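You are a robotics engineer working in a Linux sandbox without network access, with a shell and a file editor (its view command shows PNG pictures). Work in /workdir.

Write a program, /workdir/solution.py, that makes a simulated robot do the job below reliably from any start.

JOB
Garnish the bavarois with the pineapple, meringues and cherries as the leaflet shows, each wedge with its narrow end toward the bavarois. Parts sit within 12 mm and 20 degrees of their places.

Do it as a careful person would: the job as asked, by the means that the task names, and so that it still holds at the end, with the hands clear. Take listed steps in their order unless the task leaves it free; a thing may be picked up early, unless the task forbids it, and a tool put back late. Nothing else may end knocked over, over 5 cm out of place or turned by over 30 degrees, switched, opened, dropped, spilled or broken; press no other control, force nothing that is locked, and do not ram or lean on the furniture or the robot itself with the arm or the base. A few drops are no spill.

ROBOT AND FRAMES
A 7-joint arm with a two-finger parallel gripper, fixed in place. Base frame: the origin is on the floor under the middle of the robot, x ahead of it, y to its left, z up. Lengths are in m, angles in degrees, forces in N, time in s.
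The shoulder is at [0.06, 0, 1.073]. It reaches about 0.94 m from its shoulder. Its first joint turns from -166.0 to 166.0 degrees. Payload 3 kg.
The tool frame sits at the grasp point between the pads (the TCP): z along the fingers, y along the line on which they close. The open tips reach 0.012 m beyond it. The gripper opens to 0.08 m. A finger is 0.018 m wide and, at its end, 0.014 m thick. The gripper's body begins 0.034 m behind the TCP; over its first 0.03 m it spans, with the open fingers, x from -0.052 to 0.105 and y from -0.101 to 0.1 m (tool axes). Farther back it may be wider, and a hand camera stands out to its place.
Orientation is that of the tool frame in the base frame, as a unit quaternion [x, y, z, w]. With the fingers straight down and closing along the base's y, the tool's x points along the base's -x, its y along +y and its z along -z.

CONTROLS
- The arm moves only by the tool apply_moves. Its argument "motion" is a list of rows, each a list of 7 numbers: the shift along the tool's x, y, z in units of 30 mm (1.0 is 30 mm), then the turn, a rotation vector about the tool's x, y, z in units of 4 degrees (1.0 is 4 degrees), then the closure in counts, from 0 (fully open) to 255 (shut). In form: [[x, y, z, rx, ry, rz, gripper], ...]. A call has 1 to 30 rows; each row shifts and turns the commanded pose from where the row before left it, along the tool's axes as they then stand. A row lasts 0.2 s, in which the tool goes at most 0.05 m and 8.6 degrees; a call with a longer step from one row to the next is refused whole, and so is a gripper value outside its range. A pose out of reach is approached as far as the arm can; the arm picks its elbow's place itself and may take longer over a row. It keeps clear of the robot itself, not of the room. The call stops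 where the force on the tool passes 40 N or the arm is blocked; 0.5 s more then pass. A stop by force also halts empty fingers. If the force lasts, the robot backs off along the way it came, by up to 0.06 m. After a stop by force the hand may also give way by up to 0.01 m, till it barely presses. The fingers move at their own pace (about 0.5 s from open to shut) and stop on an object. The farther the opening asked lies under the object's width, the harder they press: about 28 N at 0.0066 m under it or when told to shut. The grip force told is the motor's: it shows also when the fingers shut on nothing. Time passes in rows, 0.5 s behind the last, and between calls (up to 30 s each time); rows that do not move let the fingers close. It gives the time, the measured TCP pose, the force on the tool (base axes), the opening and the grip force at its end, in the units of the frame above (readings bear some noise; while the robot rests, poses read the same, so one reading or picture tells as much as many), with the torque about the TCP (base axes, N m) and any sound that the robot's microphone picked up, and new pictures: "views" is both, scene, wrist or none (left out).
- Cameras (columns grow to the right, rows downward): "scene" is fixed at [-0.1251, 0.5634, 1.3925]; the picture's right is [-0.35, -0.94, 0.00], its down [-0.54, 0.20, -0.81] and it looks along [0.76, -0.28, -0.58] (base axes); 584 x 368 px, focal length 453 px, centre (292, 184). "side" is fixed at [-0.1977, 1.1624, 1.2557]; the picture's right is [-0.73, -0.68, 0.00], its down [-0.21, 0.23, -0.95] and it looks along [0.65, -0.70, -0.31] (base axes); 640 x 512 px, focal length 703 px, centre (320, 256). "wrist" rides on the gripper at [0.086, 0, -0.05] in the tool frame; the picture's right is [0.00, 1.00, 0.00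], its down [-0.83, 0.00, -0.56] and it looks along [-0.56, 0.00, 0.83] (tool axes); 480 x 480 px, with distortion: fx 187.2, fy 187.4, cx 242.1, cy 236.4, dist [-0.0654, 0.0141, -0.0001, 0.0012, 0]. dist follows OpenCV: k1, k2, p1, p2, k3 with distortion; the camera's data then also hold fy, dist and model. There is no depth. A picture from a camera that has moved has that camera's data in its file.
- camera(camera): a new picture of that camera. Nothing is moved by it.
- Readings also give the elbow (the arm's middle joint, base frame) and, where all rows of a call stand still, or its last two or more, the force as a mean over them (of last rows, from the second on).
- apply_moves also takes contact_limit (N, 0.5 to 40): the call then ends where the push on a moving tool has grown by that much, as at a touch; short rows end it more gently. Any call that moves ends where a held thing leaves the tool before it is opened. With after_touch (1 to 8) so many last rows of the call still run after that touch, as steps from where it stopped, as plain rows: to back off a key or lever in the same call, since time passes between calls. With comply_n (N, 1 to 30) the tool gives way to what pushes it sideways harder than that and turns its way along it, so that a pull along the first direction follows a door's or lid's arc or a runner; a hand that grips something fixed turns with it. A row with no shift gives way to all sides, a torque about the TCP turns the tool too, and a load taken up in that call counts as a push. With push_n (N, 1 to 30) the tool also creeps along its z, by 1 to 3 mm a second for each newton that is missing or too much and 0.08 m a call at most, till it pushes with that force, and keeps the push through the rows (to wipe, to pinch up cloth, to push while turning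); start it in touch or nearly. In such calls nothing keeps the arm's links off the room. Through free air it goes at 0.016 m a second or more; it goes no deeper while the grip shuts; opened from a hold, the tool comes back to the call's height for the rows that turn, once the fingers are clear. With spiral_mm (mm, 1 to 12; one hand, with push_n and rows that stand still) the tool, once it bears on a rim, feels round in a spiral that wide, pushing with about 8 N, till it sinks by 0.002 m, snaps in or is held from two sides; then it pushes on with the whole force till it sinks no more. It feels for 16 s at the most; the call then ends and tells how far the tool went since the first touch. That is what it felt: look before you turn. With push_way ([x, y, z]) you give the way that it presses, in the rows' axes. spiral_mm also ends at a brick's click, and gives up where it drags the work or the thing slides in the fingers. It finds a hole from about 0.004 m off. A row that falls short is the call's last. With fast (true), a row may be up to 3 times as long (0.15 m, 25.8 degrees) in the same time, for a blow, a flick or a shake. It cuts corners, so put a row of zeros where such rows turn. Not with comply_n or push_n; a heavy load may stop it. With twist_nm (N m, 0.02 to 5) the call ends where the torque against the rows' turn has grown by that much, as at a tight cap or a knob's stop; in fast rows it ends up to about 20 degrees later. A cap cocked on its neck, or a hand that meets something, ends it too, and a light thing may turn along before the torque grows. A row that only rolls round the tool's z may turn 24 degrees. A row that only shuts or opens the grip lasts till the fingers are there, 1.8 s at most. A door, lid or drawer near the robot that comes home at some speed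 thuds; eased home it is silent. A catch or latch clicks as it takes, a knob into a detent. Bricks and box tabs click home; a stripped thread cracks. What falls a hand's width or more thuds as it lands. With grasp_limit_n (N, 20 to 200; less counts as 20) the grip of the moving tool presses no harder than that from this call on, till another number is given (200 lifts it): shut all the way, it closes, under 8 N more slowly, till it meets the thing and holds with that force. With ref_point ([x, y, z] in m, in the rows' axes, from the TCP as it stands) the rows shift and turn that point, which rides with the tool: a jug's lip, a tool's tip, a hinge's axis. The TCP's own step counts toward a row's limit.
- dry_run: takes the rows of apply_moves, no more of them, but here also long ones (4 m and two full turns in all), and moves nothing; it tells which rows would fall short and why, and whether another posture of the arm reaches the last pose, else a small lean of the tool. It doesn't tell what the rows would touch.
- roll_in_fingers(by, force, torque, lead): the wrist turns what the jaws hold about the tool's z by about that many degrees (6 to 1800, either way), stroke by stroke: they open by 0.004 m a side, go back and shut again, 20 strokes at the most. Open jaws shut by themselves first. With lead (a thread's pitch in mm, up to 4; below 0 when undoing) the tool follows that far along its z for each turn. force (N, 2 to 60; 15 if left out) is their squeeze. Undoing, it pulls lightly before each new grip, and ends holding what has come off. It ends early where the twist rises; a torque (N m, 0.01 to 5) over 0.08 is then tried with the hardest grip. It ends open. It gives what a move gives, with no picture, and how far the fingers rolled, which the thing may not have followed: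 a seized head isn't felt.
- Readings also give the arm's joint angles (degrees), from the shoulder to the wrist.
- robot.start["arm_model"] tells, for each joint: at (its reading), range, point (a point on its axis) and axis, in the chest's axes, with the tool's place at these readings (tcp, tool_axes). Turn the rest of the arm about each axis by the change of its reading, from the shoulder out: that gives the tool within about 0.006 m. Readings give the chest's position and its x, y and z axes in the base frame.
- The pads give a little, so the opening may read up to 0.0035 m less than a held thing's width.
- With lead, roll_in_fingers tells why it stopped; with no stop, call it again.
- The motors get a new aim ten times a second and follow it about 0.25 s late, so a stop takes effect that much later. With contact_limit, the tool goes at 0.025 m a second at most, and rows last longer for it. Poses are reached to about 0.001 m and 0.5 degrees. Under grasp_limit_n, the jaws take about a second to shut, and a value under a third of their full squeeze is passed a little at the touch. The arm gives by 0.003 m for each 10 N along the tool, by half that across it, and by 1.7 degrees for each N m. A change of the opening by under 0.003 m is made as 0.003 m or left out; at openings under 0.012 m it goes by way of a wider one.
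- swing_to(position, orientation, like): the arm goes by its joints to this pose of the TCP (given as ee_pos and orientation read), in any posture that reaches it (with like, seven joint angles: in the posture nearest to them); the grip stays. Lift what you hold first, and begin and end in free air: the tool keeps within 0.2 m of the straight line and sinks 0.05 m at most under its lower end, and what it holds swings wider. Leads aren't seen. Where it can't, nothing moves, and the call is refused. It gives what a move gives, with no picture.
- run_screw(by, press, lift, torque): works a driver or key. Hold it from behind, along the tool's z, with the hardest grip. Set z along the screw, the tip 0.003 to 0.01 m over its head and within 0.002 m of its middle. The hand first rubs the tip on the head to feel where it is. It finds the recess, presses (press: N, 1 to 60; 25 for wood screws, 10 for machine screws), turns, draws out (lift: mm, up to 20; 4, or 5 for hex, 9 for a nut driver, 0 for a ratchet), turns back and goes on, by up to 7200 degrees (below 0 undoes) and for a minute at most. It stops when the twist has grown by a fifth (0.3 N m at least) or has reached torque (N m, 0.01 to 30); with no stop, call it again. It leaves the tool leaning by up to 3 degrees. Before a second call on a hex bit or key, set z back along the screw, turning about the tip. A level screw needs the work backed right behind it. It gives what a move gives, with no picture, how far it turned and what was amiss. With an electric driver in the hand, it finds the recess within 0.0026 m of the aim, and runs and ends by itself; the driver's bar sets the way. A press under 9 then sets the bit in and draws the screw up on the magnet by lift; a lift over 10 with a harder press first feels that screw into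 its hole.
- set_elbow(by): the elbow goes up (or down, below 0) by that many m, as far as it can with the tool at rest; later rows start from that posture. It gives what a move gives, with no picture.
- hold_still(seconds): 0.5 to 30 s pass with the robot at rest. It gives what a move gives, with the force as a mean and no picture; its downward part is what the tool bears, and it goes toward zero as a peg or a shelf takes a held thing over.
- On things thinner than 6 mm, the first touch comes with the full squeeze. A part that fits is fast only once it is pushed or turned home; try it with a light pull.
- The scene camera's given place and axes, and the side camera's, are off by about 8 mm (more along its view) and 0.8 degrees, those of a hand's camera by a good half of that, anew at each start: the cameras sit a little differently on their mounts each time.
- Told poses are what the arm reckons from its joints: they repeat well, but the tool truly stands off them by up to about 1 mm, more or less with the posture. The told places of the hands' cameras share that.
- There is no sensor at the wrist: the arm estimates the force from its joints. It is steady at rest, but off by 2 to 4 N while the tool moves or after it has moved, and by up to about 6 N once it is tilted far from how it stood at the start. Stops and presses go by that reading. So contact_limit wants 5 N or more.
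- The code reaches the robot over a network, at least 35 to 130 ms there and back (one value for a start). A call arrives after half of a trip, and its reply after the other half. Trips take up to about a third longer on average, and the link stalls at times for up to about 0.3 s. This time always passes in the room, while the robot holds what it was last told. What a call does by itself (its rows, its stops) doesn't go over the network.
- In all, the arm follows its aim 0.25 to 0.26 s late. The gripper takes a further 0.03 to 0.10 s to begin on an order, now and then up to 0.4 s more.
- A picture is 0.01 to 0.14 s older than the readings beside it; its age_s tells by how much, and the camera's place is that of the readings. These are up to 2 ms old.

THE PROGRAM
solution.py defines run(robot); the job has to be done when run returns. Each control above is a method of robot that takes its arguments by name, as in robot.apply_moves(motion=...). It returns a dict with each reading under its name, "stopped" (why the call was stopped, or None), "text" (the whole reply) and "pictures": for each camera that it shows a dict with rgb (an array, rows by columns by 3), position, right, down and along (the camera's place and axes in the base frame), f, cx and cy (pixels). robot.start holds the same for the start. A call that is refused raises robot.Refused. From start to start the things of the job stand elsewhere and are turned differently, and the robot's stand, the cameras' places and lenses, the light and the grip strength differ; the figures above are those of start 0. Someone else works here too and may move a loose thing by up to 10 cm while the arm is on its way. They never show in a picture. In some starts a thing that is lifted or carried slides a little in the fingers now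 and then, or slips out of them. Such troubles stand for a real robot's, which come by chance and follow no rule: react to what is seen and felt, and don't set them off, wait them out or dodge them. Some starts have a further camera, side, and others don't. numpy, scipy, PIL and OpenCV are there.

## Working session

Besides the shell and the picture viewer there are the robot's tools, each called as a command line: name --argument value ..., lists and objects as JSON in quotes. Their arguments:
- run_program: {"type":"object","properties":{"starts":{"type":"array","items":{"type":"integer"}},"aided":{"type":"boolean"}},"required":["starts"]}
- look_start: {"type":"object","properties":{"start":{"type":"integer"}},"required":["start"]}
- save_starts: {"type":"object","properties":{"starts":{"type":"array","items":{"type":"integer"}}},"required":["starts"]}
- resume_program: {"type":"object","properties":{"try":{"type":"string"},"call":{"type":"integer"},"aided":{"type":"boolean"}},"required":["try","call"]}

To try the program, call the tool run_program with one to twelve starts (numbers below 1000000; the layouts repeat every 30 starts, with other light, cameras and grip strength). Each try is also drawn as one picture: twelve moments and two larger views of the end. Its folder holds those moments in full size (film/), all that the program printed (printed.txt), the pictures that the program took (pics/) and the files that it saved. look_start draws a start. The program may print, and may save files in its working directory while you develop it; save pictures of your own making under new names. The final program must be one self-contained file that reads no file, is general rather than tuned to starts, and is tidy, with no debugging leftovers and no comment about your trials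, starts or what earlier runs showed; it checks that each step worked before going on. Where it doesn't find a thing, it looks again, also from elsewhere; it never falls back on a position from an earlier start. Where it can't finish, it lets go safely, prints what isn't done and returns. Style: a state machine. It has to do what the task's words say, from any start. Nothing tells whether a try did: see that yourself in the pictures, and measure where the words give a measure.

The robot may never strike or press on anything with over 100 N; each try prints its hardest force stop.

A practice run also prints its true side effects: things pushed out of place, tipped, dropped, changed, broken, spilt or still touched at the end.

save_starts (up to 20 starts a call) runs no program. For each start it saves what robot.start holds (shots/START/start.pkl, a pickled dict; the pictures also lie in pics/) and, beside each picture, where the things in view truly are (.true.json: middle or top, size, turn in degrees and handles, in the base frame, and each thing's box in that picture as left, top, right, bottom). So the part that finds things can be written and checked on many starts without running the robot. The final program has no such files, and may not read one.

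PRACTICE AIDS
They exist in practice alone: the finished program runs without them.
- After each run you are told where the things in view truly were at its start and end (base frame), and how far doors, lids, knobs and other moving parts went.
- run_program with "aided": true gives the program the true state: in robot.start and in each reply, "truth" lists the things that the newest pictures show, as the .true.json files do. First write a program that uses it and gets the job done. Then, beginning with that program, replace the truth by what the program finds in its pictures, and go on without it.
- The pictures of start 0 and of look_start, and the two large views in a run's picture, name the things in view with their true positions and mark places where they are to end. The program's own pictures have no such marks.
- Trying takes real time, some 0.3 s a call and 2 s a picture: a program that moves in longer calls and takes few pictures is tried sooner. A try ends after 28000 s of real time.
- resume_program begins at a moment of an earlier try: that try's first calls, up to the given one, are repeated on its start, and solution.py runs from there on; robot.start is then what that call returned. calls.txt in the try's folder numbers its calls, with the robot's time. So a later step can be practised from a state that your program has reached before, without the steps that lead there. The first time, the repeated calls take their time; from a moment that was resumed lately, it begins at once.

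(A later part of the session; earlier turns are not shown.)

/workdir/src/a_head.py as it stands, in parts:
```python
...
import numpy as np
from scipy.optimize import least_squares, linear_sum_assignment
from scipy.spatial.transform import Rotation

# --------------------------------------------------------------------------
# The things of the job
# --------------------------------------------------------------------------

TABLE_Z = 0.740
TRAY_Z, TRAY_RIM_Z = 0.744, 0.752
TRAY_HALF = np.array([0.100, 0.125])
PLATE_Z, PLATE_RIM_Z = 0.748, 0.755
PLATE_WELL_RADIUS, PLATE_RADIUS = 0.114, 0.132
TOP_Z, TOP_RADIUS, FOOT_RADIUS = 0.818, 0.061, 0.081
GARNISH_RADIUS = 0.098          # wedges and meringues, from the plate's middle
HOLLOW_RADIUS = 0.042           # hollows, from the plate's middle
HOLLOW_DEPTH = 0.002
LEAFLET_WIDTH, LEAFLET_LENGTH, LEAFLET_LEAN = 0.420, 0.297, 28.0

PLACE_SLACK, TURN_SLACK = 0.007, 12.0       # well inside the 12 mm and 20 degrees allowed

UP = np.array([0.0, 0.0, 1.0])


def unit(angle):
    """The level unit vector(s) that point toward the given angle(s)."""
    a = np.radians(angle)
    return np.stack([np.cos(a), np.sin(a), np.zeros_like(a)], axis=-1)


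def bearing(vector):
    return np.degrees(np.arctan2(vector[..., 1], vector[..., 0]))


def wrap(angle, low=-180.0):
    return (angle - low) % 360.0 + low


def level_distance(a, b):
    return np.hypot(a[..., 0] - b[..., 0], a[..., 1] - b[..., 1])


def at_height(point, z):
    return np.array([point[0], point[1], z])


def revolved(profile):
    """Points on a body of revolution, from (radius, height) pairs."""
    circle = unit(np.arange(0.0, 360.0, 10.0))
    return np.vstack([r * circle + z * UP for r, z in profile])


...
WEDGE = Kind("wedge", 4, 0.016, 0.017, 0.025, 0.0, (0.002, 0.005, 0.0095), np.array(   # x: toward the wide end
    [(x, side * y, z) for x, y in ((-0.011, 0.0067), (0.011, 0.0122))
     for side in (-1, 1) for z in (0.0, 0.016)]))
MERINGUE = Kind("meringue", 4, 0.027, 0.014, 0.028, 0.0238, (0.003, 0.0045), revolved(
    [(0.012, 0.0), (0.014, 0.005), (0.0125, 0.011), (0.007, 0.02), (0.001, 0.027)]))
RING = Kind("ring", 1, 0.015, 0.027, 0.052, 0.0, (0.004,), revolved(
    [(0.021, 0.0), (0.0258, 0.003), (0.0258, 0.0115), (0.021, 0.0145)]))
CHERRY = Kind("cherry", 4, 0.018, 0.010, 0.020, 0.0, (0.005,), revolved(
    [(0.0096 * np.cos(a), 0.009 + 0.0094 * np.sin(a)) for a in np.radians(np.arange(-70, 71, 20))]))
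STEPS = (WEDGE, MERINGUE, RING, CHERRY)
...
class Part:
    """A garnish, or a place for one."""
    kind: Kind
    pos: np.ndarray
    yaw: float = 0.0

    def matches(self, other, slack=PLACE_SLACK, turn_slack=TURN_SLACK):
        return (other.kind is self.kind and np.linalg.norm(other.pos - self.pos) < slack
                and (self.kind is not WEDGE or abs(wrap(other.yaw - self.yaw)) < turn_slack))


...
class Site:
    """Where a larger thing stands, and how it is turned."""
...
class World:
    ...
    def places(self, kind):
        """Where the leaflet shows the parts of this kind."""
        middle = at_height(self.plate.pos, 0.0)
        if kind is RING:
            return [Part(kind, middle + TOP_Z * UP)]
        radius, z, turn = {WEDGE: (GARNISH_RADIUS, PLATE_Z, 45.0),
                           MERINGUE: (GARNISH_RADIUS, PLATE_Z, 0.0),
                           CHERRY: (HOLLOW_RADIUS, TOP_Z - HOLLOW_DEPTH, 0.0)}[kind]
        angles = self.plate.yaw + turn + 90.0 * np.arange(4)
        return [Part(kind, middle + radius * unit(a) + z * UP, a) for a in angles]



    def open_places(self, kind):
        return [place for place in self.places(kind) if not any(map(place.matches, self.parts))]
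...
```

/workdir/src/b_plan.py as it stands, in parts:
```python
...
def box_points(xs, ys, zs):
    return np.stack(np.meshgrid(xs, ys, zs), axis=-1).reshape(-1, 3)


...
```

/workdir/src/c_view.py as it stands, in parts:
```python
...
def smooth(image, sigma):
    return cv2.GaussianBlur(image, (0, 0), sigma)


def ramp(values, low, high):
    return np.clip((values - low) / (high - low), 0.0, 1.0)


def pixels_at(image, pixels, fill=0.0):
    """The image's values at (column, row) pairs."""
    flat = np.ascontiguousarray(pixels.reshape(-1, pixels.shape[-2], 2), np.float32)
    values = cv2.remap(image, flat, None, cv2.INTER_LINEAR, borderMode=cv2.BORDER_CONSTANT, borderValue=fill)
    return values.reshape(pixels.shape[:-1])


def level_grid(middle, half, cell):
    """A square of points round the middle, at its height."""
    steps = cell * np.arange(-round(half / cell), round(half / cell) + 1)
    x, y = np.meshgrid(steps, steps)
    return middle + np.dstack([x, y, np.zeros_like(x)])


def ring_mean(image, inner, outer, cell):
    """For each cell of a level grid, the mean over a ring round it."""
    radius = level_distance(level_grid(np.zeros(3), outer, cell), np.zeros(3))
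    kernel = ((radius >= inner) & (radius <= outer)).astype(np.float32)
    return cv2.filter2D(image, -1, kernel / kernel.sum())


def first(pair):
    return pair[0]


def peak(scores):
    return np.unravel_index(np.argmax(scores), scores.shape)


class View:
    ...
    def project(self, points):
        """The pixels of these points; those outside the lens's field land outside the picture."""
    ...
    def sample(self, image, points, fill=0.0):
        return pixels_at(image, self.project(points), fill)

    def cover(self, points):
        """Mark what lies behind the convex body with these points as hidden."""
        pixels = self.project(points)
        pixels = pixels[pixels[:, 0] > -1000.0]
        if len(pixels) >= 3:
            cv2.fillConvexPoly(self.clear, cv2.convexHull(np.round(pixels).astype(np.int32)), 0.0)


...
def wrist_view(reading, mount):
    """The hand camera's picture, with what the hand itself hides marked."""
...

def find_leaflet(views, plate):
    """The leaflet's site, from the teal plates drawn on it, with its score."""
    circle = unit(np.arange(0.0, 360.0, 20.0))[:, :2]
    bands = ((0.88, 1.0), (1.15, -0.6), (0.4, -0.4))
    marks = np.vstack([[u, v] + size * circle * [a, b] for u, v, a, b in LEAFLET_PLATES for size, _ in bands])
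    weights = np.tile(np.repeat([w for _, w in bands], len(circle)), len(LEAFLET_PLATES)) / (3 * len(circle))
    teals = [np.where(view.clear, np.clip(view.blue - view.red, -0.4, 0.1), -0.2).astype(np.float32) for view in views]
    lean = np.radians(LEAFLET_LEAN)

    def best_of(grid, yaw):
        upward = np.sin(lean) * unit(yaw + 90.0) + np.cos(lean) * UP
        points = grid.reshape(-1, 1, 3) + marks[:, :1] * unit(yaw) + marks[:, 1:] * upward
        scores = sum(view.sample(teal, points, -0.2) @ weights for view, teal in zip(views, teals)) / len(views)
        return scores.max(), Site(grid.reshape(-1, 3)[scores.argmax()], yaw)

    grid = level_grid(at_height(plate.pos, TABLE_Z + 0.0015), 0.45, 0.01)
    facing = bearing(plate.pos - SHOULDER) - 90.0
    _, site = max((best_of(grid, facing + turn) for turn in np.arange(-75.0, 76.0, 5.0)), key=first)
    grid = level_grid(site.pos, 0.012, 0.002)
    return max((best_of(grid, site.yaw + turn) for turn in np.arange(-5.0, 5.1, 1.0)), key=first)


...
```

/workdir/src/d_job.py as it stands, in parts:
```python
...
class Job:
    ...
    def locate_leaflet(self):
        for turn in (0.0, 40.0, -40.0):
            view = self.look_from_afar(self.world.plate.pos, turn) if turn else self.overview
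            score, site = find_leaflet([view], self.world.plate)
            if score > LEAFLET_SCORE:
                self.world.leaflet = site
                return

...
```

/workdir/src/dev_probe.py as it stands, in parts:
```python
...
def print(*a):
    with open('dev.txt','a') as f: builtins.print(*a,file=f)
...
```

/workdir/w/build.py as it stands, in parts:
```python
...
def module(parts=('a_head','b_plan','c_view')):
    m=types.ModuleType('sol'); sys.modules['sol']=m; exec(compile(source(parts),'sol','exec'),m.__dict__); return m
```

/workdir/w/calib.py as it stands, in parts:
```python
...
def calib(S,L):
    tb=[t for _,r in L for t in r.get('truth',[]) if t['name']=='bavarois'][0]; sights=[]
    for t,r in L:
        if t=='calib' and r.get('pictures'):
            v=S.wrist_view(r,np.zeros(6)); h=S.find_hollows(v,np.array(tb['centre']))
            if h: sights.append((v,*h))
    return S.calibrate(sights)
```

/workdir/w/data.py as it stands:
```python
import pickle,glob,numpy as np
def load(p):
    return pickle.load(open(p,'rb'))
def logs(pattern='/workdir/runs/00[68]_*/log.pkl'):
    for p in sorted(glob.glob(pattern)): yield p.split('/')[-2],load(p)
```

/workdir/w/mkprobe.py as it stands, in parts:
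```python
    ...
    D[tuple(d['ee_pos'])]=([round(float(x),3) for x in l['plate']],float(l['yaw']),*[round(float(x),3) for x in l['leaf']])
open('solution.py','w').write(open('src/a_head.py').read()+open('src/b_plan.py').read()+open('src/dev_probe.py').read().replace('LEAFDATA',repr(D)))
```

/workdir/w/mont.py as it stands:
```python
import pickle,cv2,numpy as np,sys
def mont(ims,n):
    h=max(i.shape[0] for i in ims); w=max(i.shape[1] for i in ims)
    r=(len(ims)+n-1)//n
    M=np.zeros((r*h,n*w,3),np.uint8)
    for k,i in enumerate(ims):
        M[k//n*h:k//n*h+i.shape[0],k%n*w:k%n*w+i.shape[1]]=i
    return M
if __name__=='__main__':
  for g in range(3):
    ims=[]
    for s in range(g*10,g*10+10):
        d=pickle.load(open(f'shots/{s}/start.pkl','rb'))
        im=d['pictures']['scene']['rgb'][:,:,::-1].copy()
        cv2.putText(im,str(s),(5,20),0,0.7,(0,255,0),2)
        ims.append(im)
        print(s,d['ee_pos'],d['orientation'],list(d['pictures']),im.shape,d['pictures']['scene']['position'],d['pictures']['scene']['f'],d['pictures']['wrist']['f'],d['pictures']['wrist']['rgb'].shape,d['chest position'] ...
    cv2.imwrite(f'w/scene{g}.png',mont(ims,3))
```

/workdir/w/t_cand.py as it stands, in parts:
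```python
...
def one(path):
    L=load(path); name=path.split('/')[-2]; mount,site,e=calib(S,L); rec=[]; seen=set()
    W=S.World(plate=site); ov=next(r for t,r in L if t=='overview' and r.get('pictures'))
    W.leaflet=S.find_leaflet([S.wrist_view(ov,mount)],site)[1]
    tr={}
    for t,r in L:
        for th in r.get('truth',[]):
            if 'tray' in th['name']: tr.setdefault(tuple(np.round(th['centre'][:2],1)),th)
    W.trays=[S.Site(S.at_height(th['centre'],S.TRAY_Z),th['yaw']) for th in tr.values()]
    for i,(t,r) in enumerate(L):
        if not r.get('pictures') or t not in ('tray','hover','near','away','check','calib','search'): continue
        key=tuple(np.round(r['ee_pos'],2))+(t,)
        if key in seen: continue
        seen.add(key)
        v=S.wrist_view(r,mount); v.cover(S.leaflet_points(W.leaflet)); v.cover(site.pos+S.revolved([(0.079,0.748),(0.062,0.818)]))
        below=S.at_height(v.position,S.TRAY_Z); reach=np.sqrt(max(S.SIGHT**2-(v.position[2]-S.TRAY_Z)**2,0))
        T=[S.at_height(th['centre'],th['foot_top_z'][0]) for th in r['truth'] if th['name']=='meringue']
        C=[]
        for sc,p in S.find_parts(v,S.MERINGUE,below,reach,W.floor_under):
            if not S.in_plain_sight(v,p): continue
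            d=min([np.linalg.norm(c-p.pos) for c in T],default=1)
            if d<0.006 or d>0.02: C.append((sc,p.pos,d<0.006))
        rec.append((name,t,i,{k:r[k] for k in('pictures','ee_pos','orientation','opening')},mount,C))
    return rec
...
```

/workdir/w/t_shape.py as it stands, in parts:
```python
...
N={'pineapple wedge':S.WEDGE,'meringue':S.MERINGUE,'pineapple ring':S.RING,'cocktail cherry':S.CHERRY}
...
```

View /tmp/m.png

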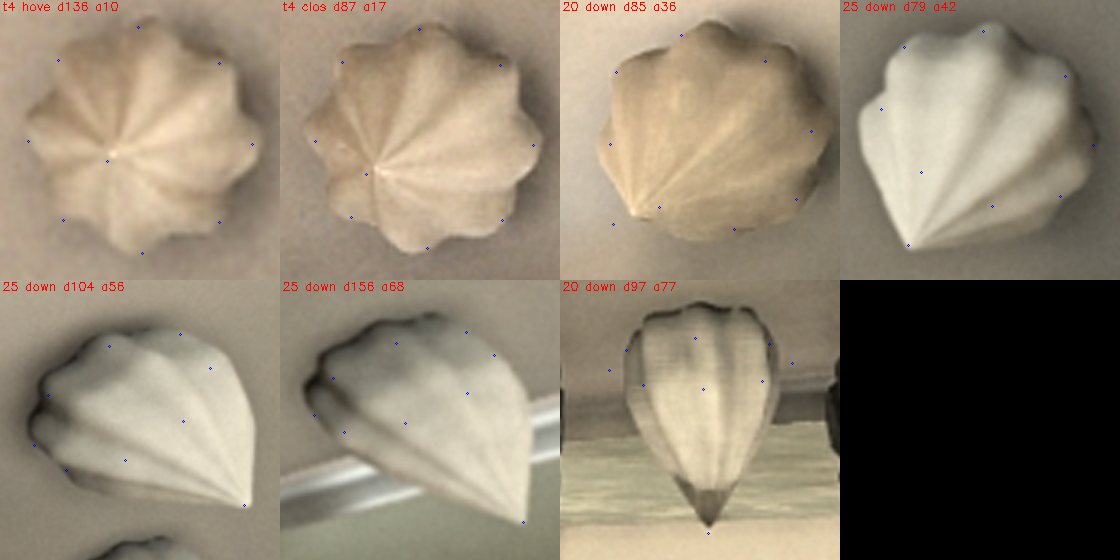

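```bash
cd /workdir && cat > /tmp/q.py <<'EOF'
import sys; sys.path.insert(0,'/workdir/w')
from data import *; from build import *; from mont import mont
import cv2
from scipy.ndimage import uniform_filter1d as uf
S=module(); R=load('/tmp/cand.pkl')
A=np.arange(0,360,5.625)
def feats(v,pos,prof,k,win,mode):
    P=pos+np.array([r*S.unit(A)+z*S.UP for r,z in prof]); n=0.85*S.unit(A)+0.52*S.UP
    d=v.position-P; d/=np.linalg.norm(d,axis=-1,keepdims=True); w=((d*n).sum(-1).mean(0)>0.3)
    l=v.sample(v.light,P)
    hp=l-(np.roll(l,4,1)+np.roll(l,-4,1))/2
    if mode==0:
        z=uf((np.tanh(hp/k)*np.exp(8j*np.radians(A))).mean(0),win,mode='wrap'); return abs(z)[w].mean()
    if mode==1:
        z=uf((np.tanh(hp/k)*np.exp(8j*np.radians(A))).mean(0),win,mode='wrap'); return np.percentile(abs(z)[w],30)
    if mode==2:
        z=uf((hp*np.exp(8j*np.radians(A))).mean(0),win,mode='wrap'); e=np.sqrt(uf((hp**2).mean(0),win,mode='wrap')); return (abs(z)/(e+k))[w].mean()
    if mode==3:
        z=uf((hp*np.exp(8j*np.radians(A))).mean(0),win,mode='wrap'); e=np.sqrt((hp**2)[:,w].mean()); return (abs(z)/(e+k))[w].mean()
P1=[(0.0128,0.008),(0.0115,0.011),(0.0098,0.014),(0.008,0.017),(0.006,0.02)]
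P2=[(0.0115,0.008),(0.0105,0.011),(0.009,0.014),(0.007,0.017)]
V=[(S.wrist_view(r,mount),C) for name,t,i,r,mount,C in R]
Y=np.array([c[2] for v,C in V for c in C]); sc=np.array([c[0] for v,C in V for c in C])
for nm,prof in (('P1',P1),('P2',P2)):
  for k,win,mode in ((0.03,17,0),(0.03,17,1),(0.01,17,2),(0.01,17,3),(0.01,9,3),(0.01,25,3)):
    f=np.array([feats(v,c[1],prof,k,win,mode) for v,C in V for c in C])
    g=f*sc; print(nm,k,win,mode,np.sort(g[Y])[:6].round(3),np.median(g[Y]).round(3),np.sort(g[~Y])[::-1][:6].round(3))
EOF
python3 /tmp/q.py
```

```text
P1 0.03 17 0 [0.054 0.063 0.072 0.082 0.084 0.086] 0.154 [0.082 0.077 0.074 0.073 0.07  0.07 ]
P1 0.03 17 1 [0.029 0.031 0.045 0.051 0.059 0.063] 0.115 [0.068 0.065 0.059 0.049 0.047 0.047]
P1 0.01 17 2 [0.073 0.083 0.096 0.099 0.102 0.104] 0.169 [0.095 0.094 0.085 0.085 0.084 0.081]
P1 0.01 17 3 [0.072 0.073 0.089 0.102 0.102 0.103] 0.163 [0.102 0.09  0.09  0.088 0.082 0.082]
P1 0.01 9 3 [0.11  0.114 0.114 0.118 0.119 0.12 ] 0.19 [0.135 0.116 0.109 0.107 0.102 0.097]
P1 0.01 25 3 [0.049 0.06  0.067 0.081 0.087 0.088] 0.157 [0.097 0.083 0.077 0.076 0.075 0.075]
P2 0.03 17 0 [0.055 0.075 0.088 0.089 0.092 0.095] 0.171 [0.096 0.089 0.089 0.084 0.083 0.081]
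P2 0.03 17 1 [0.034 0.051 0.051 0.058 0.066 0.071] 0.135 [0.067 0.065 0.065 0.063 0.062 0.062]
P2 0.01 17 2 [0.068 0.09  0.101 0.102 0.108 0.109] 0.183 [0.106 0.102 0.101 0.1   0.098 0.095]
P2 0.01 17 3 [0.067 0.072 0.09  0.1   0.103 0.106] 0.181 [0.108 0.108 0.099 0.098 0.095 0.094]
P2 0.01 9 3 [0.102 0.117 0.12  0.128 0.129 0.13 ] 0.212 [0.135 0.124 0.124 0.123 0.116 0.115]
P2 0.01 25 3 [0.044 0.064 0.065 0.072 0.081 0.083] 0.145 [0.102 0.096 0.091 0.089 0.086 0.086]
```

```bash
cd /workdir && python3 - <<'EOF'
import re
p='src/c_view.py'; s=open(p).read()
i=s.index('# --------------------------------------------------------------------------\n# Finding the garnishes')
s=s[:i]+'''# --------------------------------------------------------------------------
# Finding the garnishes
# --------------------------------------------------------------------------

PART_SCORES = {WEDGE: 0.45, MERINGUE: 0.29, RING: 0.4, CHERRY: 0.35}
EXPECTED_SHARE = 0.65       # of those scores is enough where such a part was before
SIGHT = 0.34                # parts are made out up to this far from the camera
TRIAL_YAWS = np.arange(0.0, 360.0, 8.0)
RIDGES = 8                  # round a meringue


def paleness(view):
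    return ramp(view.blue, -0.65, -0.5) * ramp(view.red, -0.14, -0.06) * (1 - ramp(view.red, 0.35, 0.5))


def likeness(view, kind):
    """How much each pixel looks like this kind, from 0 to 1. A meringue is as pale as its tray, but ridged."""
    if kind is CHERRY:
        return ramp(view.red + 0.5 * np.minimum(view.blue, 0.0), 0.3, 0.7)
    if kind is MERINGUE:
        ridges = smooth(np.abs(smooth(view.light, 0.8) - smooth(view.light, 2.0)), 2.0)
        return ramp(ridges, 0.004, 0.014) * paleness(view)
    yellow = -view.blue - np.maximum(view.red - 0.4, 0.0)
    span = int(np.clip(1.8 * view.picture["f"] * RING.width / (view.position[2] - TRAY_Z), 81, 201))
    ground = cv2.morphologyEx(smooth(yellow, 1.5), cv2.MORPH_OPEN, np.ones((span, span)))
    return ramp(yellow - np.clip(ground, 0.15, 0.6), 0.25, 0.65)


def outline(view, part, count=48):
    """Evenly spread pixels on the part's outline, and the outward normals there."""
    points = part.pos + part.kind.hull @ Rotation.from_euler("z", part.yaw, degrees=True).as_matrix().T
    corners = cv2.convexHull(view.project(points).astype(np.float32))[:, 0]
    sides = np.roll(corners, -1, axis=0) - corners
    lengths = np.linalg.norm(sides, axis=1) + 1e-9
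    ends = np.cumsum(lengths)
    spread = (np.arange(count) + 0.5) / count * ends[-1]
    side = np.searchsorted(ends, spread)
    forward = sides[side] / lengths[side, None]
    pixels = corners[side] + forward * (spread - ends[side] + lengths[side])[:, None]
    return pixels, forward @ [[0.0, -1.0], [1.0, 0.0]]


def outline_scores(view, image, part, shifts, gap):
    """For each shift of the part, how well the picture shows its outline there, from 0 to 1."""
    pixels, normals = outline(view, part)
    middle = part.pos + part.kind.height / 2 * UP
    pixels = pixels + (view.project(middle + shifts) - view.project(middle))[..., None, :]

    def across(channel, out):
        return pixels_at(channel, pixels + out * normals)

    def edge(out):
        steps = [weight * (across(channel, out - 1.3) - across(channel, out + 1.3))
                 for weight, channel in ((1.0, view.light), (2.0, view.red), (2.0, view.blue))]
        return np.tanh(np.linalg.norm(steps, axis=0) / 0.15)

    if part.kind is MERINGUE:
        marks = (edge(-1.3) + edge(0.3)) / 2 - 0.7 * edge(3.5)
    else:
        marks = sum(across(image, -out) - across(image, out) for out in (gap, 2 * gap)) / 2
    seen = across(view.clear, 0.0)
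    return (marks * seen).sum(axis=-1) / np.maximum(seen.sum(axis=-1), 0.75 * len(normals))


def rosette_score(view, pos):
    """How much the surface of a meringue at pos looks pale and ridged all round; about 1 for a true one."""
    angles = np.arange(0.0, 360.0, 45.0 / RIDGES)
    rings = ((0.0128, 0.008), (0.0115, 0.011), (0.0098, 0.014), (0.008, 0.017), (0.006, 0.02))
    points = pos + np.array([r * unit(angles) + z * UP for r, z in rings])
    sight = view.position - points[2]
    facing = (sight * (0.85 * unit(angles) + 0.52 * UP)).sum(axis=-1) > 0.3 * np.linalg.norm(sight, axis=-1)
    light = view.sample(view.light, points)
    ripple = light - (np.roll(light, 4, axis=1) + np.roll(light, -4, axis=1)) / 2

    def nearby_mean(values):
        return uniform_filter1d(values.mean(axis=0), 17, mode="wrap")

    in_step = np.abs(nearby_mean(ripple * np.exp(1j * RIDGES * np.radians(angles))))
    ridged = (in_step / (np.sqrt(np.abs(nearby_mean(ripple ** 2))) + 0.01))[facing].mean()
    pale = view.sample(paleness(view) * view.clear, points[:, facing]).mean()
    return ridged / 0.35 * ramp(pale, 0.4, 0.8)


def fit_part(view, image, part, doubts=0.0):
    """The part moved and turned to where its outline fits best, with its score.

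    A wedge looks much alike from some sides, so the doubts that earlier pictures cast on its yaws count too.
    """
    def fit(start, turn, half, step, gap):
        shifts = level_grid(np.zeros(3), half, step)
        scores = outline_scores(view, image, replace(start, yaw=start.yaw + turn), shifts, gap)
        return scores.max(), Part(start.kind, start.pos + shifts[peak(scores)], wrap(start.yaw + turn))

    if part.kind is not WEDGE:
        score, part = fit(fit(part, 0.0, 0.008, 0.001, 1.5)[1], 0.0, 0.0018, 0.0003, 1.0)
        return score * (rosette_score(view, part.pos) if part.kind is MERINGUE else 1.0), part
    scores, guesses = zip(*(fit(replace(part, yaw=0.0), yaw, 0.008, 0.001, 1.5) for yaw in TRIAL_YAWS))
    earlier = doubts + np.zeros_like(TRIAL_YAWS)
    starts = []
    for index in np.argsort(earlier - scores):
        if len(starts) < 4 and all(abs(wrap(TRIAL_YAWS[index] - TRIAL_YAWS[other])) > 30.0 for other in starts):
            starts.append(index)
    fits = [(max((fit(guesses[index], turn, 0.0018, 0.0003, 1.0) for turn in np.arange(-7.5, 8.0, 1.5)), key=first), index)
            for index in starts]
    (score, part), _ = max(fits, key=lambda pair: pair[0][0] - earlier[pair[1]])
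    doubts = 0.6 * earlier - scores
    return score, replace(part, doubts=doubts - doubts.min())


def find_parts(view, kind, middle, half, floor=None, known=()):
    """Parts of this kind near middle, as (score, part). floor gives the height on which they stand, else middle's."""
    cell = 0.0015
    image = likeness(view, kind) * view.clear
    grid = level_grid(middle, half + 0.04, cell)
    plan = view.sample(image, grid + 0.45 * kind.height * UP)
    size = kind.width / 2
    hole = 0.45 * size if kind is RING else 0.0
    blobs = ring_mean(plan, hole, size, cell) - 0.7 * ring_mean(plan, 1.5 * size, 1.5 * size + 0.006, cell)
    tops = (blobs >= cv2.dilate(blobs, np.ones((11, 11)))) & (blobs > 0.2) & (level_distance(grid, middle) < half)
    known = [part for part in known if part.kind is kind]
    fresh = [Part(kind, at_height(pos, floor(pos)) if floor else pos) for pos in grid[tops][np.argsort(-blobs[tops])[:30]]]
    found = []
    for start in known + fresh:
        if any(level_distance(start.pos, part.pos) < 0.008 for _, part in found):
            continue
        score, part = fit_part(view, image, start, start.doubts)
        expected = start in known and level_distance(start.pos, part.pos) < 0.006
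        if start in known and not expected:
            score, part = fit_part(view, image, part)
        if score > PART_SCORES[kind] * (EXPECTED_SHARE if expected else 1.0):
            found.append((score, part))
    return found


def in_plain_sight(view, part):
    offset = part.pos - view.position
    if np.linalg.norm(offset) > SIGHT or np.hypot(*offset[:2]) > -1.5 * offset[2]:
        return False
    return view.sample(view.clear, part.pos + 1.1 * part.kind.hull).mean() > 0.9


def overlap(a, b):
    return np.linalg.norm(a.pos - b.pos) < 0.35 * (a.kind.width + b.kind.width)


def observe(world, view):
    """Bring the world's parts into line with a picture of the hand's camera; gives the parts that it shows."""
    if world.leaflet:
        view.cover(leaflet_points(world.leaflet))
    found, on_top = [], []
    if view.position[2] > TOP_Z + 0.04:
        on_top = [part for part in world.parts if part.pos[2] > TOP_Z - 0.01 and in_plain_sight(view, part)]
        for kind in STEPS:
            top = at_height(world.plate.pos, TOP_Z - HOLLOW_DEPTH * (kind is CHERRY))
            found += find_parts(view, kind, top, TOP_RADIUS - 0.004, known=on_top)
    view.cover(world.plate.pos + revolved([(FOOT_RADIUS - 0.002, PLATE_Z), (TOP_RADIUS + 0.001, TOP_Z)]))
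    for _, part in found:
        view.cover(part.pos + 1.1 * part.kind.hull)

    lower = [part for part in world.parts if part.pos[2] < TOP_Z - 0.01 and in_plain_sight(view, part)]
    below = at_height(view.position, TRAY_Z)
    reach = np.sqrt(max(SIGHT ** 2 - (view.position[2] - TRAY_Z) ** 2, 0.0))
    for kind in STEPS:
        found += [(score, part) for score, part in find_parts(view, kind, below, reach, world.floor_under, lower)
                  if in_plain_sight(view, part)]

    shown = []
    for _, part in sorted(found, key=lambda fit: (fit[1].kind is not RING, fit[1].kind is MERINGUE, -fit[0])):
        if sum(other.kind is part.kind for other in shown) < part.kind.count and not any(overlap(part, o) for o in shown):
            shown.append(part)
    world.parts = shown + [part for part in world.parts if part not in on_top + lower
                           and not any(overlap(part, other) for other in shown)]
    return shown


def tray_hints(world, view):
    """Points on the table round which a distant picture shows most pineapple or cherries, the best first."""
    view.cover(world.plate.pos + revolved([(PLATE_RADIUS, PLATE_Z), (TOP_RADIUS, TOP_Z)]))
    if world.leaflet:
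        view.cover(leaflet_points(world.leaflet))
    hints = []
    for kind in (WEDGE, CHERRY):
        points = np.array([part.pos for _, part in find_parts(view, kind, at_height(world.plate.pos, TRAY_Z), 0.55)])
        for point in points:
            company = level_distance(points, point) < 0.14
            hints.append((company.sum(), points[company].mean(axis=0)))
    return [point for _, point in sorted(hints, key=first, reverse=True)]
'''
s=s.replace('''def first(pair):
    return pair[0]


''','')
s=s.replace('''def find_leaflet(views, plate):''','''def leaflet_face(leaflet, marks):
    """The points at these (right, up) marks on the leaflet's face."""
    lean = np.radians(LEAFLET_LEAN)
    upward = np.sin(lean) * unit(leaflet.yaw + 90.0) + np.cos(lean) * UP
    return leaflet.pos + marks[:, :1] * unit(leaflet.yaw) + marks[:, 1:2] * upward


def leaflet_points(leaflet):
    right = np.linspace(-0.5, 0.5, 15) * (LEAFLET_WIDTH + 0.01)
    return leaflet_face(leaflet, box_points(right, np.linspace(0.0, LEAFLET_LENGTH, 11), [0.0]))


def find_leaflet(view, plate):''')
s=s.replace('''    teals = [np.where(view.clear, np.clip(view.blue - view.red, -0.4, 0.1), -0.2).astype(np.float32) for view in views]
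    lean = np.radians(LEAFLET_LEAN)

    def best_of(grid, yaw):
        upward = np.sin(lean) * unit(yaw + 90.0) + np.cos(lean) * UP
        points = grid.reshape(-1, 1, 3) + marks[:, :1] * unit(yaw) + marks[:, 1:] * upward
        scores = sum(view.sample(teal, points, -0.2) @ weights for view, teal in zip(views, teals)) / len(views)
''','''    teal = np.where(view.clear, np.clip(view.blue - view.red, -0.4, 0.1), -0.2).astype(np.float32)

    def best_of(grid, yaw):
        scores = view.sample(teal, leaflet_face(Site(grid.reshape(-1, 1, 3), yaw), marks), -0.2) @ weights
''')
open(p,'w').write(s)

p='src/a_head.py'; s=open(p).read()
s=s.replace('from scipy.optimize','from scipy.ndimage import uniform_filter1d\nfrom scipy.optimize')
s=s.replace('''def at_height(''','''def first(pair):
    return pair[0]


def at_height(''')
s=s.replace('''    yaw: float = 0.0

    def matches''','''    yaw: float = 0.0
    doubts: object = 0.0    # for each trial yaw of a wedge, how much worse it has fitted the pictures

    def matches''')
s=s.replace('for a in angles]\n\n\n\n','for a in angles]\n\n')
open(p,'w').write(s)
p='src/d_job.py'; s=open(p).read()
s=s.replace('find_leaflet([view], self','find_leaflet(view, self')
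open(p,'w').write(s)
for p in ('w/t_fp.py','w/t_cand.py'):
    s=open(p).read(); s=s.replace('S.find_leaflet([S.wrist_view(ov,mount)],site)','S.find_leaflet(S.wrist_view(ov,mount),site)'); open(p,'w').write(s)
EOF
time python3 w/t_fp.py; python3 w/t_parts.py
```

```text
cherry    true   n  87 [0.75 0.87 0.92 0.94 0.96 0.97 0.98]
meringue  miss   n   9 [0. 0. 0. 0. 0. 0. 0.]
meringue  true   n  54 [0.29 0.3  0.37 0.49 0.59 0.7  0.74]
ring      false  n   1 [0.48 0.48 0.48 0.48 0.48 0.48 0.48]
ring      miss   n   1 [0. 0. 0. 0. 0. 0. 0.]
ring      true   n  21 [0.45 0.45 0.58 0.63 0.73 0.89 0.9 ]
wedge     miss   n   1 [0. 0. 0. 0. 0. 0. 0.]
wedge     true   n  64 [0.54 0.6  0.71 0.8  0.88 0.93 0.95]
cherry    away   n  16 miss  0 score min 0.45 med 0.71  err med 0.9 p90 1.7 max 2.2  yaw med 0.0 max 0.0
cherry    hover  n  16 miss  0 score min 0.90 med 0.94  err med 1.0 p90 1.6 max 2.6  yaw med 0.0 max 0.0
cherry    tray   n  20 miss  0 score min 0.96 med 0.97  err med 1.5 p90 1.9 max 2.0  yaw med 0.0 max 0.0
meringue  away   n  11 miss  5 score min 0.33 med 0.42  err med 1.1 p90 2.4 max 2.8  yaw med 0.0 max 0.0
real	0m41.308s
user	1m8.883s
sys	0m3.576s
Traceback (most recent call last):
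  File "/workdir/w/t_parts.py", line 42, in <module>
    print('%-9s %-6s n %3d miss %2d score min %.2f med %.2f  err med %.1f p90 %.1f max %.1f  yaw med %.1f max %.1f'%(*k,len(a),len(a)-len(ok),ok[:,0].min(),np.median(ok[:,0]),np.median(ok[:,1]),np.percentile(ok[:,1],90),ok[:,1].max(),np.median(abs(ok[:,2])),abs(ok[:,2]).max()))
                                                                                                                                              ~~~~~~~~~~~^^
ValueError: zero-size array to reduction operation minimum which has no identity
```

```bash
cd /workdir && sed -i 's/^        print(.%-9s %-6s n %3d miss/        if len(ok): print('"'"'%-9s %-6s n %3d miss/' w/t_parts.py && python3 w/t_parts.py '/workdir/runs/00[68]_*/log.pkl' hover,tray
```

```text
cherry    away   n  16 miss  0 score min 0.45 med 0.71  err med 0.9 p90 1.7 max 2.2  yaw med 0.0 max 0.0
cherry    hover  n  16 miss  0 score min 0.90 med 0.94  err med 1.0 p90 1.6 max 2.6  yaw med 0.0 max 0.0
cherry    tray   n  20 miss  0 score min 0.96 med 0.97  err med 1.5 p90 1.9 max 2.0  yaw med 0.0 max 0.0
meringue  away   n  11 miss  5 score min 0.33 med 0.42  err med 1.1 p90 2.4 max 2.8  yaw med 0.0 max 0.0
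meringue  hover  n  17 miss  1 score min 0.32 med 0.59  err med 1.1 p90 2.1 max 3.2  yaw med 0.0 max 0.0
meringue  tray   n  20 miss  3 score min 0.32 med 0.52  err med 1.9 p90 3.3 max 5.2  yaw med 0.0 max 0.0
ring      away   n   5 miss  0 score min 0.49 med 0.65  err med 1.0 p90 1.4 max 1.6  yaw med 0.0 max 0.0
ring      hover  n   5 miss  0 score min 0.46 med 0.51  err med 1.8 p90 3.3 max 3.4  yaw med 0.0 max 0.0
ring      tray   n   5 miss  0 score min 0.84 med 0.88  err med 1.8 p90 2.9 max 3.5  yaw med 0.0 max 0.0
wedge     away   n  20 miss  0 score min 0.51 med 0.72  err med 1.3 p90 1.6 max 2.4  yaw med 1.0 max 6.5
wedge     check  n  24 miss  7 score min 0.51 med 0.73  err med 1.6 p90 2.9 max 3.8  yaw med 0.5 max 2.5
wedge     hover  n  20 miss  0 score min 0.60 med 0.76  err med 0.9 p90 1.8 max 2.7  yaw med 1.0 max 104.0
wedge     tray   n  20 miss  0 score min 0.67 med 0.89  err med 1.1 p90 2.4 max 3.2  yaw med 1.5 max 4.0
```

View /tmp/m.png

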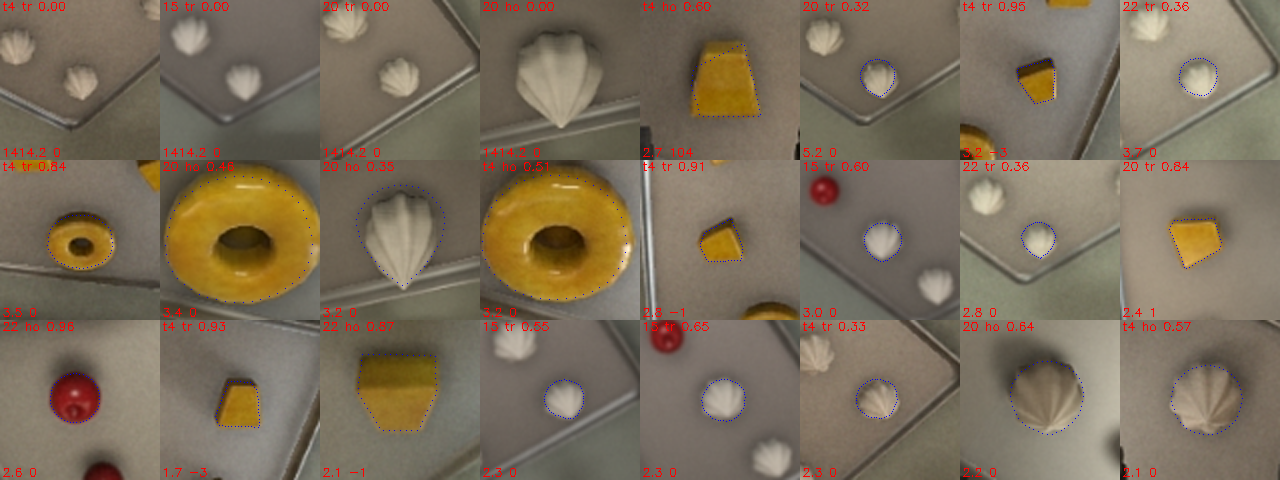

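```bash
cd /workdir && cat w/t_shape.py; python3 - <<'EOF'
import sys; sys.path.insert(0,'/workdir/w')
from data import *
for name,L in logs():
    s={}
    for t,r in L:
        for th in r.get('truth',[]):
            if th['name'] in('pineapple ring','meringue','cocktail cherry','pineapple wedge'): s.setdefault(th['name'],(th['size'],th['foot_top_z']))
    print(name,s)
EOF
```

```text
import sys,time; sys.path.insert(0,'/workdir/w')
from data import *; from build import *
from scipy.optimize import minimize
from dataclasses import replace
from mont import mont; import cv2
S=module(); M=load('/workdir/w/mounts.pkl'); obs={'pineapple wedge':[],'meringue':[],'pineapple ring':[],'cocktail cherry':[]}
N={'pineapple wedge':S.WEDGE,'meringue':S.MERINGUE,'pineapple ring':S.RING,'cocktail cherry':S.CHERRY}
for name,L in logs():
    first=set()
    for t,r in L[1:]:
        if not r.get('pictures') or t not in('tray','hover','down'): continue
        v=S.wrist_view(r,M[name])
        for th in r['truth']:
            if th['name'] not in obs or th['foot_top_z'][0]>0.746: continue
            c=S.at_height(th['centre'],0.744)
            if np.linalg.norm(c-v.position)>0.2 or np.linalg.norm(v.project(c)-240)>150 or v.sample(cv2.erode(v.clear,np.ones((15,15))),c[None,None])[0,0]<1: continue
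            if th['name']=='meringue':
                k=(t,*np.round(c,2))
                if k in first or name=='006_start25' and t!='tray': continue
                first.add(k)
            k=N[th['name']]
            obs[th['name']].append((v,S.likeness(v,k)*v.clear,c,th['yaw']))
def fit(name,hull,x0):
    def f(x):
        k=replace(N[name],hull=hull(x/1000)); 
        return -np.mean([S.contrast(v,im,S.Part(k,c,y),S.level_grid(np.zeros(3),0.001,0.0005),1.0).max() for v,im,c,y in obs[name][:60]])
    r=minimize(f,x0,method='Powell',options=dict(xtol=0.05,ftol=1e-3)); print(name,len(obs[name]),r.x.round(1),round(-r.fun,2),round(-f(np.array(x0,float)),2))
fit('pineapple wedge',lambda p:np.array([(x,s*y,z) for x,y in((p[0],p[1]),(p[2],p[3])) for s in(-1,1) for z in(0,p[4])]),[-12,6,12,13,16])
fit('pineapple ring',lambda p:S.revolved([(p[0],0),(p[1],0.003),(p[1],p[2]-0.003),(p[0],p[2])]),[24,26,15])
fit('cocktail cherry',lambda p:S.revolved([(p[0]*np.cos(a),p[1]+p[2]*np.sin(a)) for a in np.radians(np.arange(-70,71,20))]),[10,9,9.5])
ims=[]
for v,im,c,y in obs['meringue'][::3][:16]:
    u,w=v.project(c+0.01*S.UP).astype(int); 
    a=cv2.resize(v.picture['rgb'][w-36:w+36,u-36:u+36],None,fx=2,fy=2,interpolation=cv2.INTER_CUBIC)
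    for q in S.outline(v,S.Part(S.MERINGUE,c))[0]: cv2.circle(a,tuple(np.round((q-[u-36,w-36]+0.5)*2-0.5).astype(int)),0,(0,0,255))
    b=cv2.resize(im[w-36:w+36,u-36:u+36],None,fx=2,fy=2); ims.append(np.vstack([a,np.repeat((255*b).astype(np.uint8)[...,None],3,2)]))
cv2.imwrite('/tmp/m.png',mont(ims,8)[...,::-1])
006_start25 {'pineapple ring': ([0.054, 0.051, 0.015], [0.744, 0.759]), 'pineapple wedge': ([0.026, 0.027, 0.016], [0.744, 0.76]), 'meringue': ([0.028, 0.027, 0.027], [0.744, 0.771]), 'cocktail cherry': ([0.02, 0.02, 0.018], [0.744, 0.761])}
008_start15 {'pineapple ring': ([0.054, 0.051, 0.015], [0.744, 0.759]), 'pineapple wedge': ([0.026, 0.027, 0.016], [0.744, 0.76]), 'meringue': ([0.028, 0.027, 0.027], [0.744, 0.771]), 'cocktail cherry': ([0.02, 0.02, 0.018], [0.744, 0.761])}
008_start20 {'pineapple ring': ([0.054, 0.051, 0.015], [0.744, 0.759]), 'pineapple wedge': ([0.026, 0.027, 0.016], [0.744, 0.76]), 'meringue': ([0.028, 0.027, 0.027], [0.744, 0.771]), 'cocktail cherry': ([0.02, 0.02, 0.018], [0.744, 0.761])}
008_start22 {'pineapple ring': ([0.054, 0.051, 0.015], [0.744, 0.759]), 'pineapple wedge': ([0.026, 0.027, 0.016], [0.744, 0.76]), 'meringue': ([0.028, 0.027, 0.027], [0.744, 0.771]), 'cocktail cherry': ([0.02, 0.02, 0.018], [0.744, 0.761])}
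008_start4 {'pineapple ring': ([0.054, 0.051, 0.015], [0.744, 0.759]), 'pineapple wedge': ([0.026, 0.027, 0.016], [0.744, 0.76]), 'meringue': ([0.028, 0.027, 0.027], [0.744, 0.771]), 'cocktail cherry': ([0.02, 0.02, 0.018], [0.744, 0.761])}
```

```bash
cd /workdir && python3 - <<'EOF'
s=open('w/t_shape.py').read()
i=s.index('def fit(name'); s=s[:i]+'''def fit(name,hull,x0):
    K=N[name]
    def f(x):
        object.__setattr__(K,'hull',hull(np.array(x,float)/1000))
        return -np.mean([S.outline_scores(v,im,S.Part(K,c,y),S.level_grid(np.zeros(3),0.001,0.0005),1.0).max() for v,im,c,y in obs[name][:70]])
    r=minimize(f,x0,method='Powell',options=dict(xtol=0.05,ftol=1e-3)); print(name,len(obs[name]),r.x.round(1),round(-r.fun,2),round(-f(x0),2))
fit('pineapple ring',lambda p:S.revolved([(p[0],0),(p[1],0.003),(p[1],p[2]-0.003),(p[0],p[2])]),[21,25.8,14.5])
fit('meringue',lambda p:S.revolved([(p[0],0),(p[1],0.005),(p[2],0.011),(p[3],0.018),(0.0005,p[4])]),[12,14,12.5,8,27])
'''
open('w/t_shape.py','w').write(s)
EOF
python3 w/t_shape.py
```

```text
pineapple ring 25 [24.2 26.5 13.8] 0.62 0.55
meringue 33 [ 9.5 14.1 13.   8.1 26.5] 0.43 0.41
```

```bash
cd /workdir && python3 - <<'EOF'
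p='src/a_head.py'; s=open(p).read()
s=s.replace("[(0.012, 0.0), (0.014, 0.005), (0.0125, 0.011), (0.007, 0.02), (0.001, 0.027)]","[(0.0095, 0.0), (0.014, 0.005), (0.013, 0.011), (0.008, 0.018), (0.0005, 0.0265)]")
s=s.replace("[(0.021, 0.0), (0.0258, 0.003), (0.0258, 0.0115), (0.021, 0.0145)]","[(0.024, 0.0), (0.0265, 0.003), (0.0265, 0.011), (0.024, 0.014)]")
open(p,'w').write(s)
p='src/c_view.py'; s=open(p).read()
old=s[s.index('def rosette_score'):s.index('def fit_part')]
new='''def rosette_scores(view, spots):
    """For each spot, how much the surface of a meringue there looks pale and ridged all round; about 1 for a true one."""
    angles = np.arange(0.0, 360.0, 45.0 / RIDGES)
    rings = ((0.0128, 0.008), (0.0115, 0.011), (0.0098, 0.014), (0.008, 0.017), (0.006, 0.02))
    points = spots[..., None, None, :] + np.array([r * unit(angles) + z * UP for r, z in rings])
    sight = view.position - spots.reshape(-1, 3).mean(axis=0) - 0.014 * UP
    facing = (0.85 * unit(angles) + 0.52 * UP) @ sight > 0.35 * np.linalg.norm(sight)
    pixels = view.project(points)
    light = pixels_at(view.light, pixels)
    ripple = light - (np.roll(light, 4, axis=-1) + np.roll(light, -4, axis=-1)) / 2

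    def nearby_mean(values):
        return uniform_filter1d(values.mean(axis=-2), 17, mode="wrap")[..., facing]

    in_step = np.abs(nearby_mean(ripple * np.exp(1j * RIDGES * np.radians(angles))))
    ridged = (in_step / (np.sqrt(np.abs(nearby_mean(ripple ** 2))) + 0.01)).mean(axis=-1)
    pale = pixels_at(paleness(view) * view.clear, pixels)[..., facing].mean(axis=(-2, -1))
    return ridged / 0.4 * ramp(pale, 0.4, 0.8)


'''
s=s.replace(old,new)
s=s.replace('''        score, part = fit(fit(part, 0.0, 0.008, 0.001, 1.5)[1], 0.0, 0.0018, 0.0003, 1.0)
        return score * (rosette_score(view, part.pos) if part.kind is MERINGUE else 1.0), part
''','''        _, guess = fit(part, 0.0, 0.008, 0.001, 1.5)
        return fit(guess, 0.0, 0.003, 0.0005, 1.0)
''')
s=s.replace('''        scores = outline_scores(view, image, replace(start, yaw=start.yaw + turn), shifts, gap)
''','''        scores = outline_scores(view, image, replace(start, yaw=start.yaw + turn), shifts, gap)
        if start.kind is MERINGUE and step < 0.001:
            scores = scores * rosette_scores(view, start.pos + shifts)
''')
open(p,'w').write(s)
EOF
time python3 w/t_fp.py; python3 w/t_parts.py '/workdir/runs/00[68]_*/log.pkl' hover,tray | grep -v cherry
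```

```text
cherry    true   n  87 [0.73 0.86 0.91 0.94 0.96 0.97 0.98]
meringue  miss   n  13 [0. 0. 0. 0. 0. 0. 0.]
meringue  true   n  49 [0.3  0.32 0.38 0.49 0.54 0.65 0.7 ]
ring      false  n   1 [0.78 0.78 0.78 0.78 0.78 0.78 0.78]
ring      miss   n   1 [0. 0. 0. 0. 0. 0. 0.]
ring      true   n  20 [0.53 0.66 0.75 0.82 0.88 0.93 0.95]
wedge     miss   n   1 [0. 0. 0. 0. 0. 0. 0.]
wedge     true   n  64 [0.54 0.6  0.71 0.8  0.88 0.93 0.95]
meringue  away   n  11 miss  5 score min 0.31 med 0.42  err med 1.1 p90 2.1 max 2.7  yaw med 0.0 max 0.0
meringue  hover  n  17 miss  2 score min 0.30 med 0.52  err med 1.0 p90 1.9 max 2.2  yaw med 0.0 max 0.0
meringue  tray   n  20 miss  2 score min 0.38 med 0.50  err med 1.5 p90 3.0 max 4.1  yaw med 0.0 max 0.0
ring      away   n   5 miss  0 score min 0.65 med 0.67  err med 1.4 p90 1.7 max 1.8  yaw med 0.0 max 0.0
ring      hover  n   5 miss  0 score min 0.52 med 0.74  err med 1.4 p90 2.1 max 2.5  yaw med 0.0 max 0.0
ring      tray   n   5 miss  0 score min 0.90 med 0.93  err med 1.6 p90 2.9 max 3.4  yaw med 0.0 max 0.0
wedge     away   n  20 miss  0 score min 0.51 med 0.72  err med 1.3 p90 1.6 max 2.4  yaw med 1.0 max 6.5
wedge     check  n  24 miss  7 score min 0.51 med 0.73  err med 1.6 p90 2.9 max 3.8  yaw med 0.5 max 2.5
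wedge     hover  n  20 miss  0 score min 0.60 med 0.76  err med 0.9 p90 1.8 max 2.7  yaw med 1.0 max 104.0
wedge     tray   n  20 miss  0 score min 0.67 med 0.89  err med 1.1 p90 2.4 max 3.2  yaw med 1.5 max 4.0
real	0m46.542s
user	1m18.517s
sys	0m3.129s
```

```bash
cd /workdir && X="PART_SCORES[MERINGUE]=0.17" python3 w/t_fp.py '/workdir/runs/00[68]_*/log.pkl' tray,hover,check,away | grep merin
```

```text
meringue  false  n  67 [0.17 0.17 0.18 0.19 0.2  0.22 0.23]
meringue  miss   n   6 [0. 0. 0. 0. 0. 0. 0.]
meringue  true   n  78 [0.17 0.21 0.32 0.42 0.51 0.63 0.7 ]
```

View /tmp/m.png

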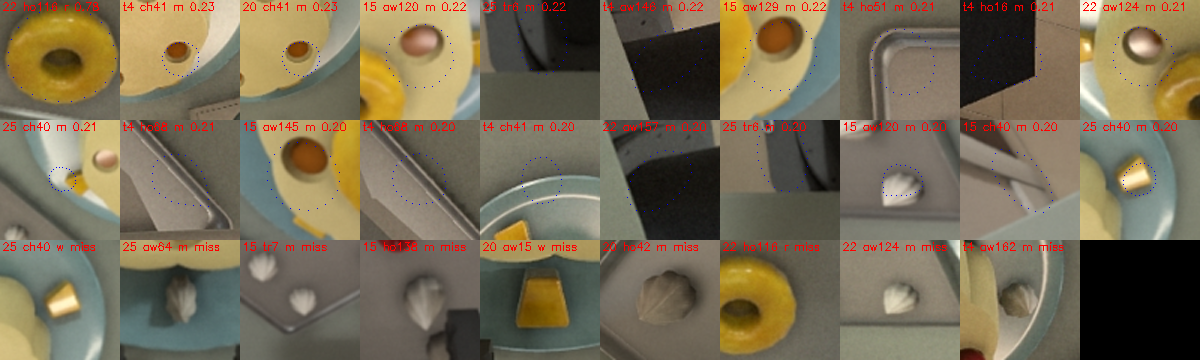

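```bash
cd /workdir && sed -i 's/MERINGUE: 0.29/MERINGUE: 0.25/; s/np.clip(ground, 0.15, 0.6)/np.clip(ground, -0.1, 0.6)/' src/c_view.py && cat > /tmp/q.py <<'EOF'
import sys; sys.path.insert(0,'/workdir/w')
from data import *; from build import *; from calib import calib
import cv2
S=module(); ims=[]
for run,i in (('008_start15',7),('008_start20',42),('008_start22',124)):
    L=load(f'/workdir/runs/{run}/log.pkl'); mount,site,e=calib(S,L); r=L[i][1]; v=S.wrist_view(r,mount); im=S.likeness(v,S.MERINGUE)*v.clear
    for th in r['truth']:
        if th['name']!='meringue' or th['foot_top_z'][0]>0.746: continue
        c=S.at_height(th['centre'],0.744)
        if not S.in_plain_sight(v,S.Part(S.MERINGUE,c)): continue
        sc,p=S.fit_part(v,im,S.Part(S.MERINGUE,c)); F=S.find_parts(v,S.MERINGUE,c,0.02)
        print(run,'from truth %.2f'%sc,(1000*(p.pos-c)).round(1),'ros %.2f'%S.rosette_scores(v,p.pos[None])[0],[(round(s,2),(1000*(q.pos-c)).round(1)) for s,q in F])
    ims.append(cv2.resize((255*im).astype(np.uint8),(360,360)))
cv2.imwrite('/tmp/m.png',np.hstack(ims))
EOF
python3 /tmp/q.py
```

```text
008_start15 from truth 0.49 [-0.5  0.5  0. ] ros 0.69 []
008_start15 from truth 0.54 [-1.5  1.5  0. ] ros 0.84 [(np.float64(0.53), array([-1.5,  1.5,  0. ]))]
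008_start15 from truth 0.59 [0.5 0.5 0. ] ros 0.79 [(np.float64(0.39), array([-2.5,  0. ,  0. ])), (np.float64(0.59), array([0.5, 0.5, 0. ]))]
008_start15 from truth 0.66 [-1.  1.  0.] ros 0.96 [(np.float64(0.66), array([-1.,  1.,  0.]))]
008_start20 from truth 0.34 [ 1.  -0.5  0. ] ros 0.98 [(np.float64(0.34), array([ 1. , -0.5,  0. ]))]
008_start20 from truth 0.40 [-1.  -0.5  0. ] ros 0.95 []
008_start20 from truth 0.54 [ 1.5 -1.5  0. ] ros 1.22 [(np.float64(0.54), array([ 1.5, -1.5,  0. ]))]
008_start22 from truth 0.52 [2.  0.5 0. ] ros 0.95 []
```

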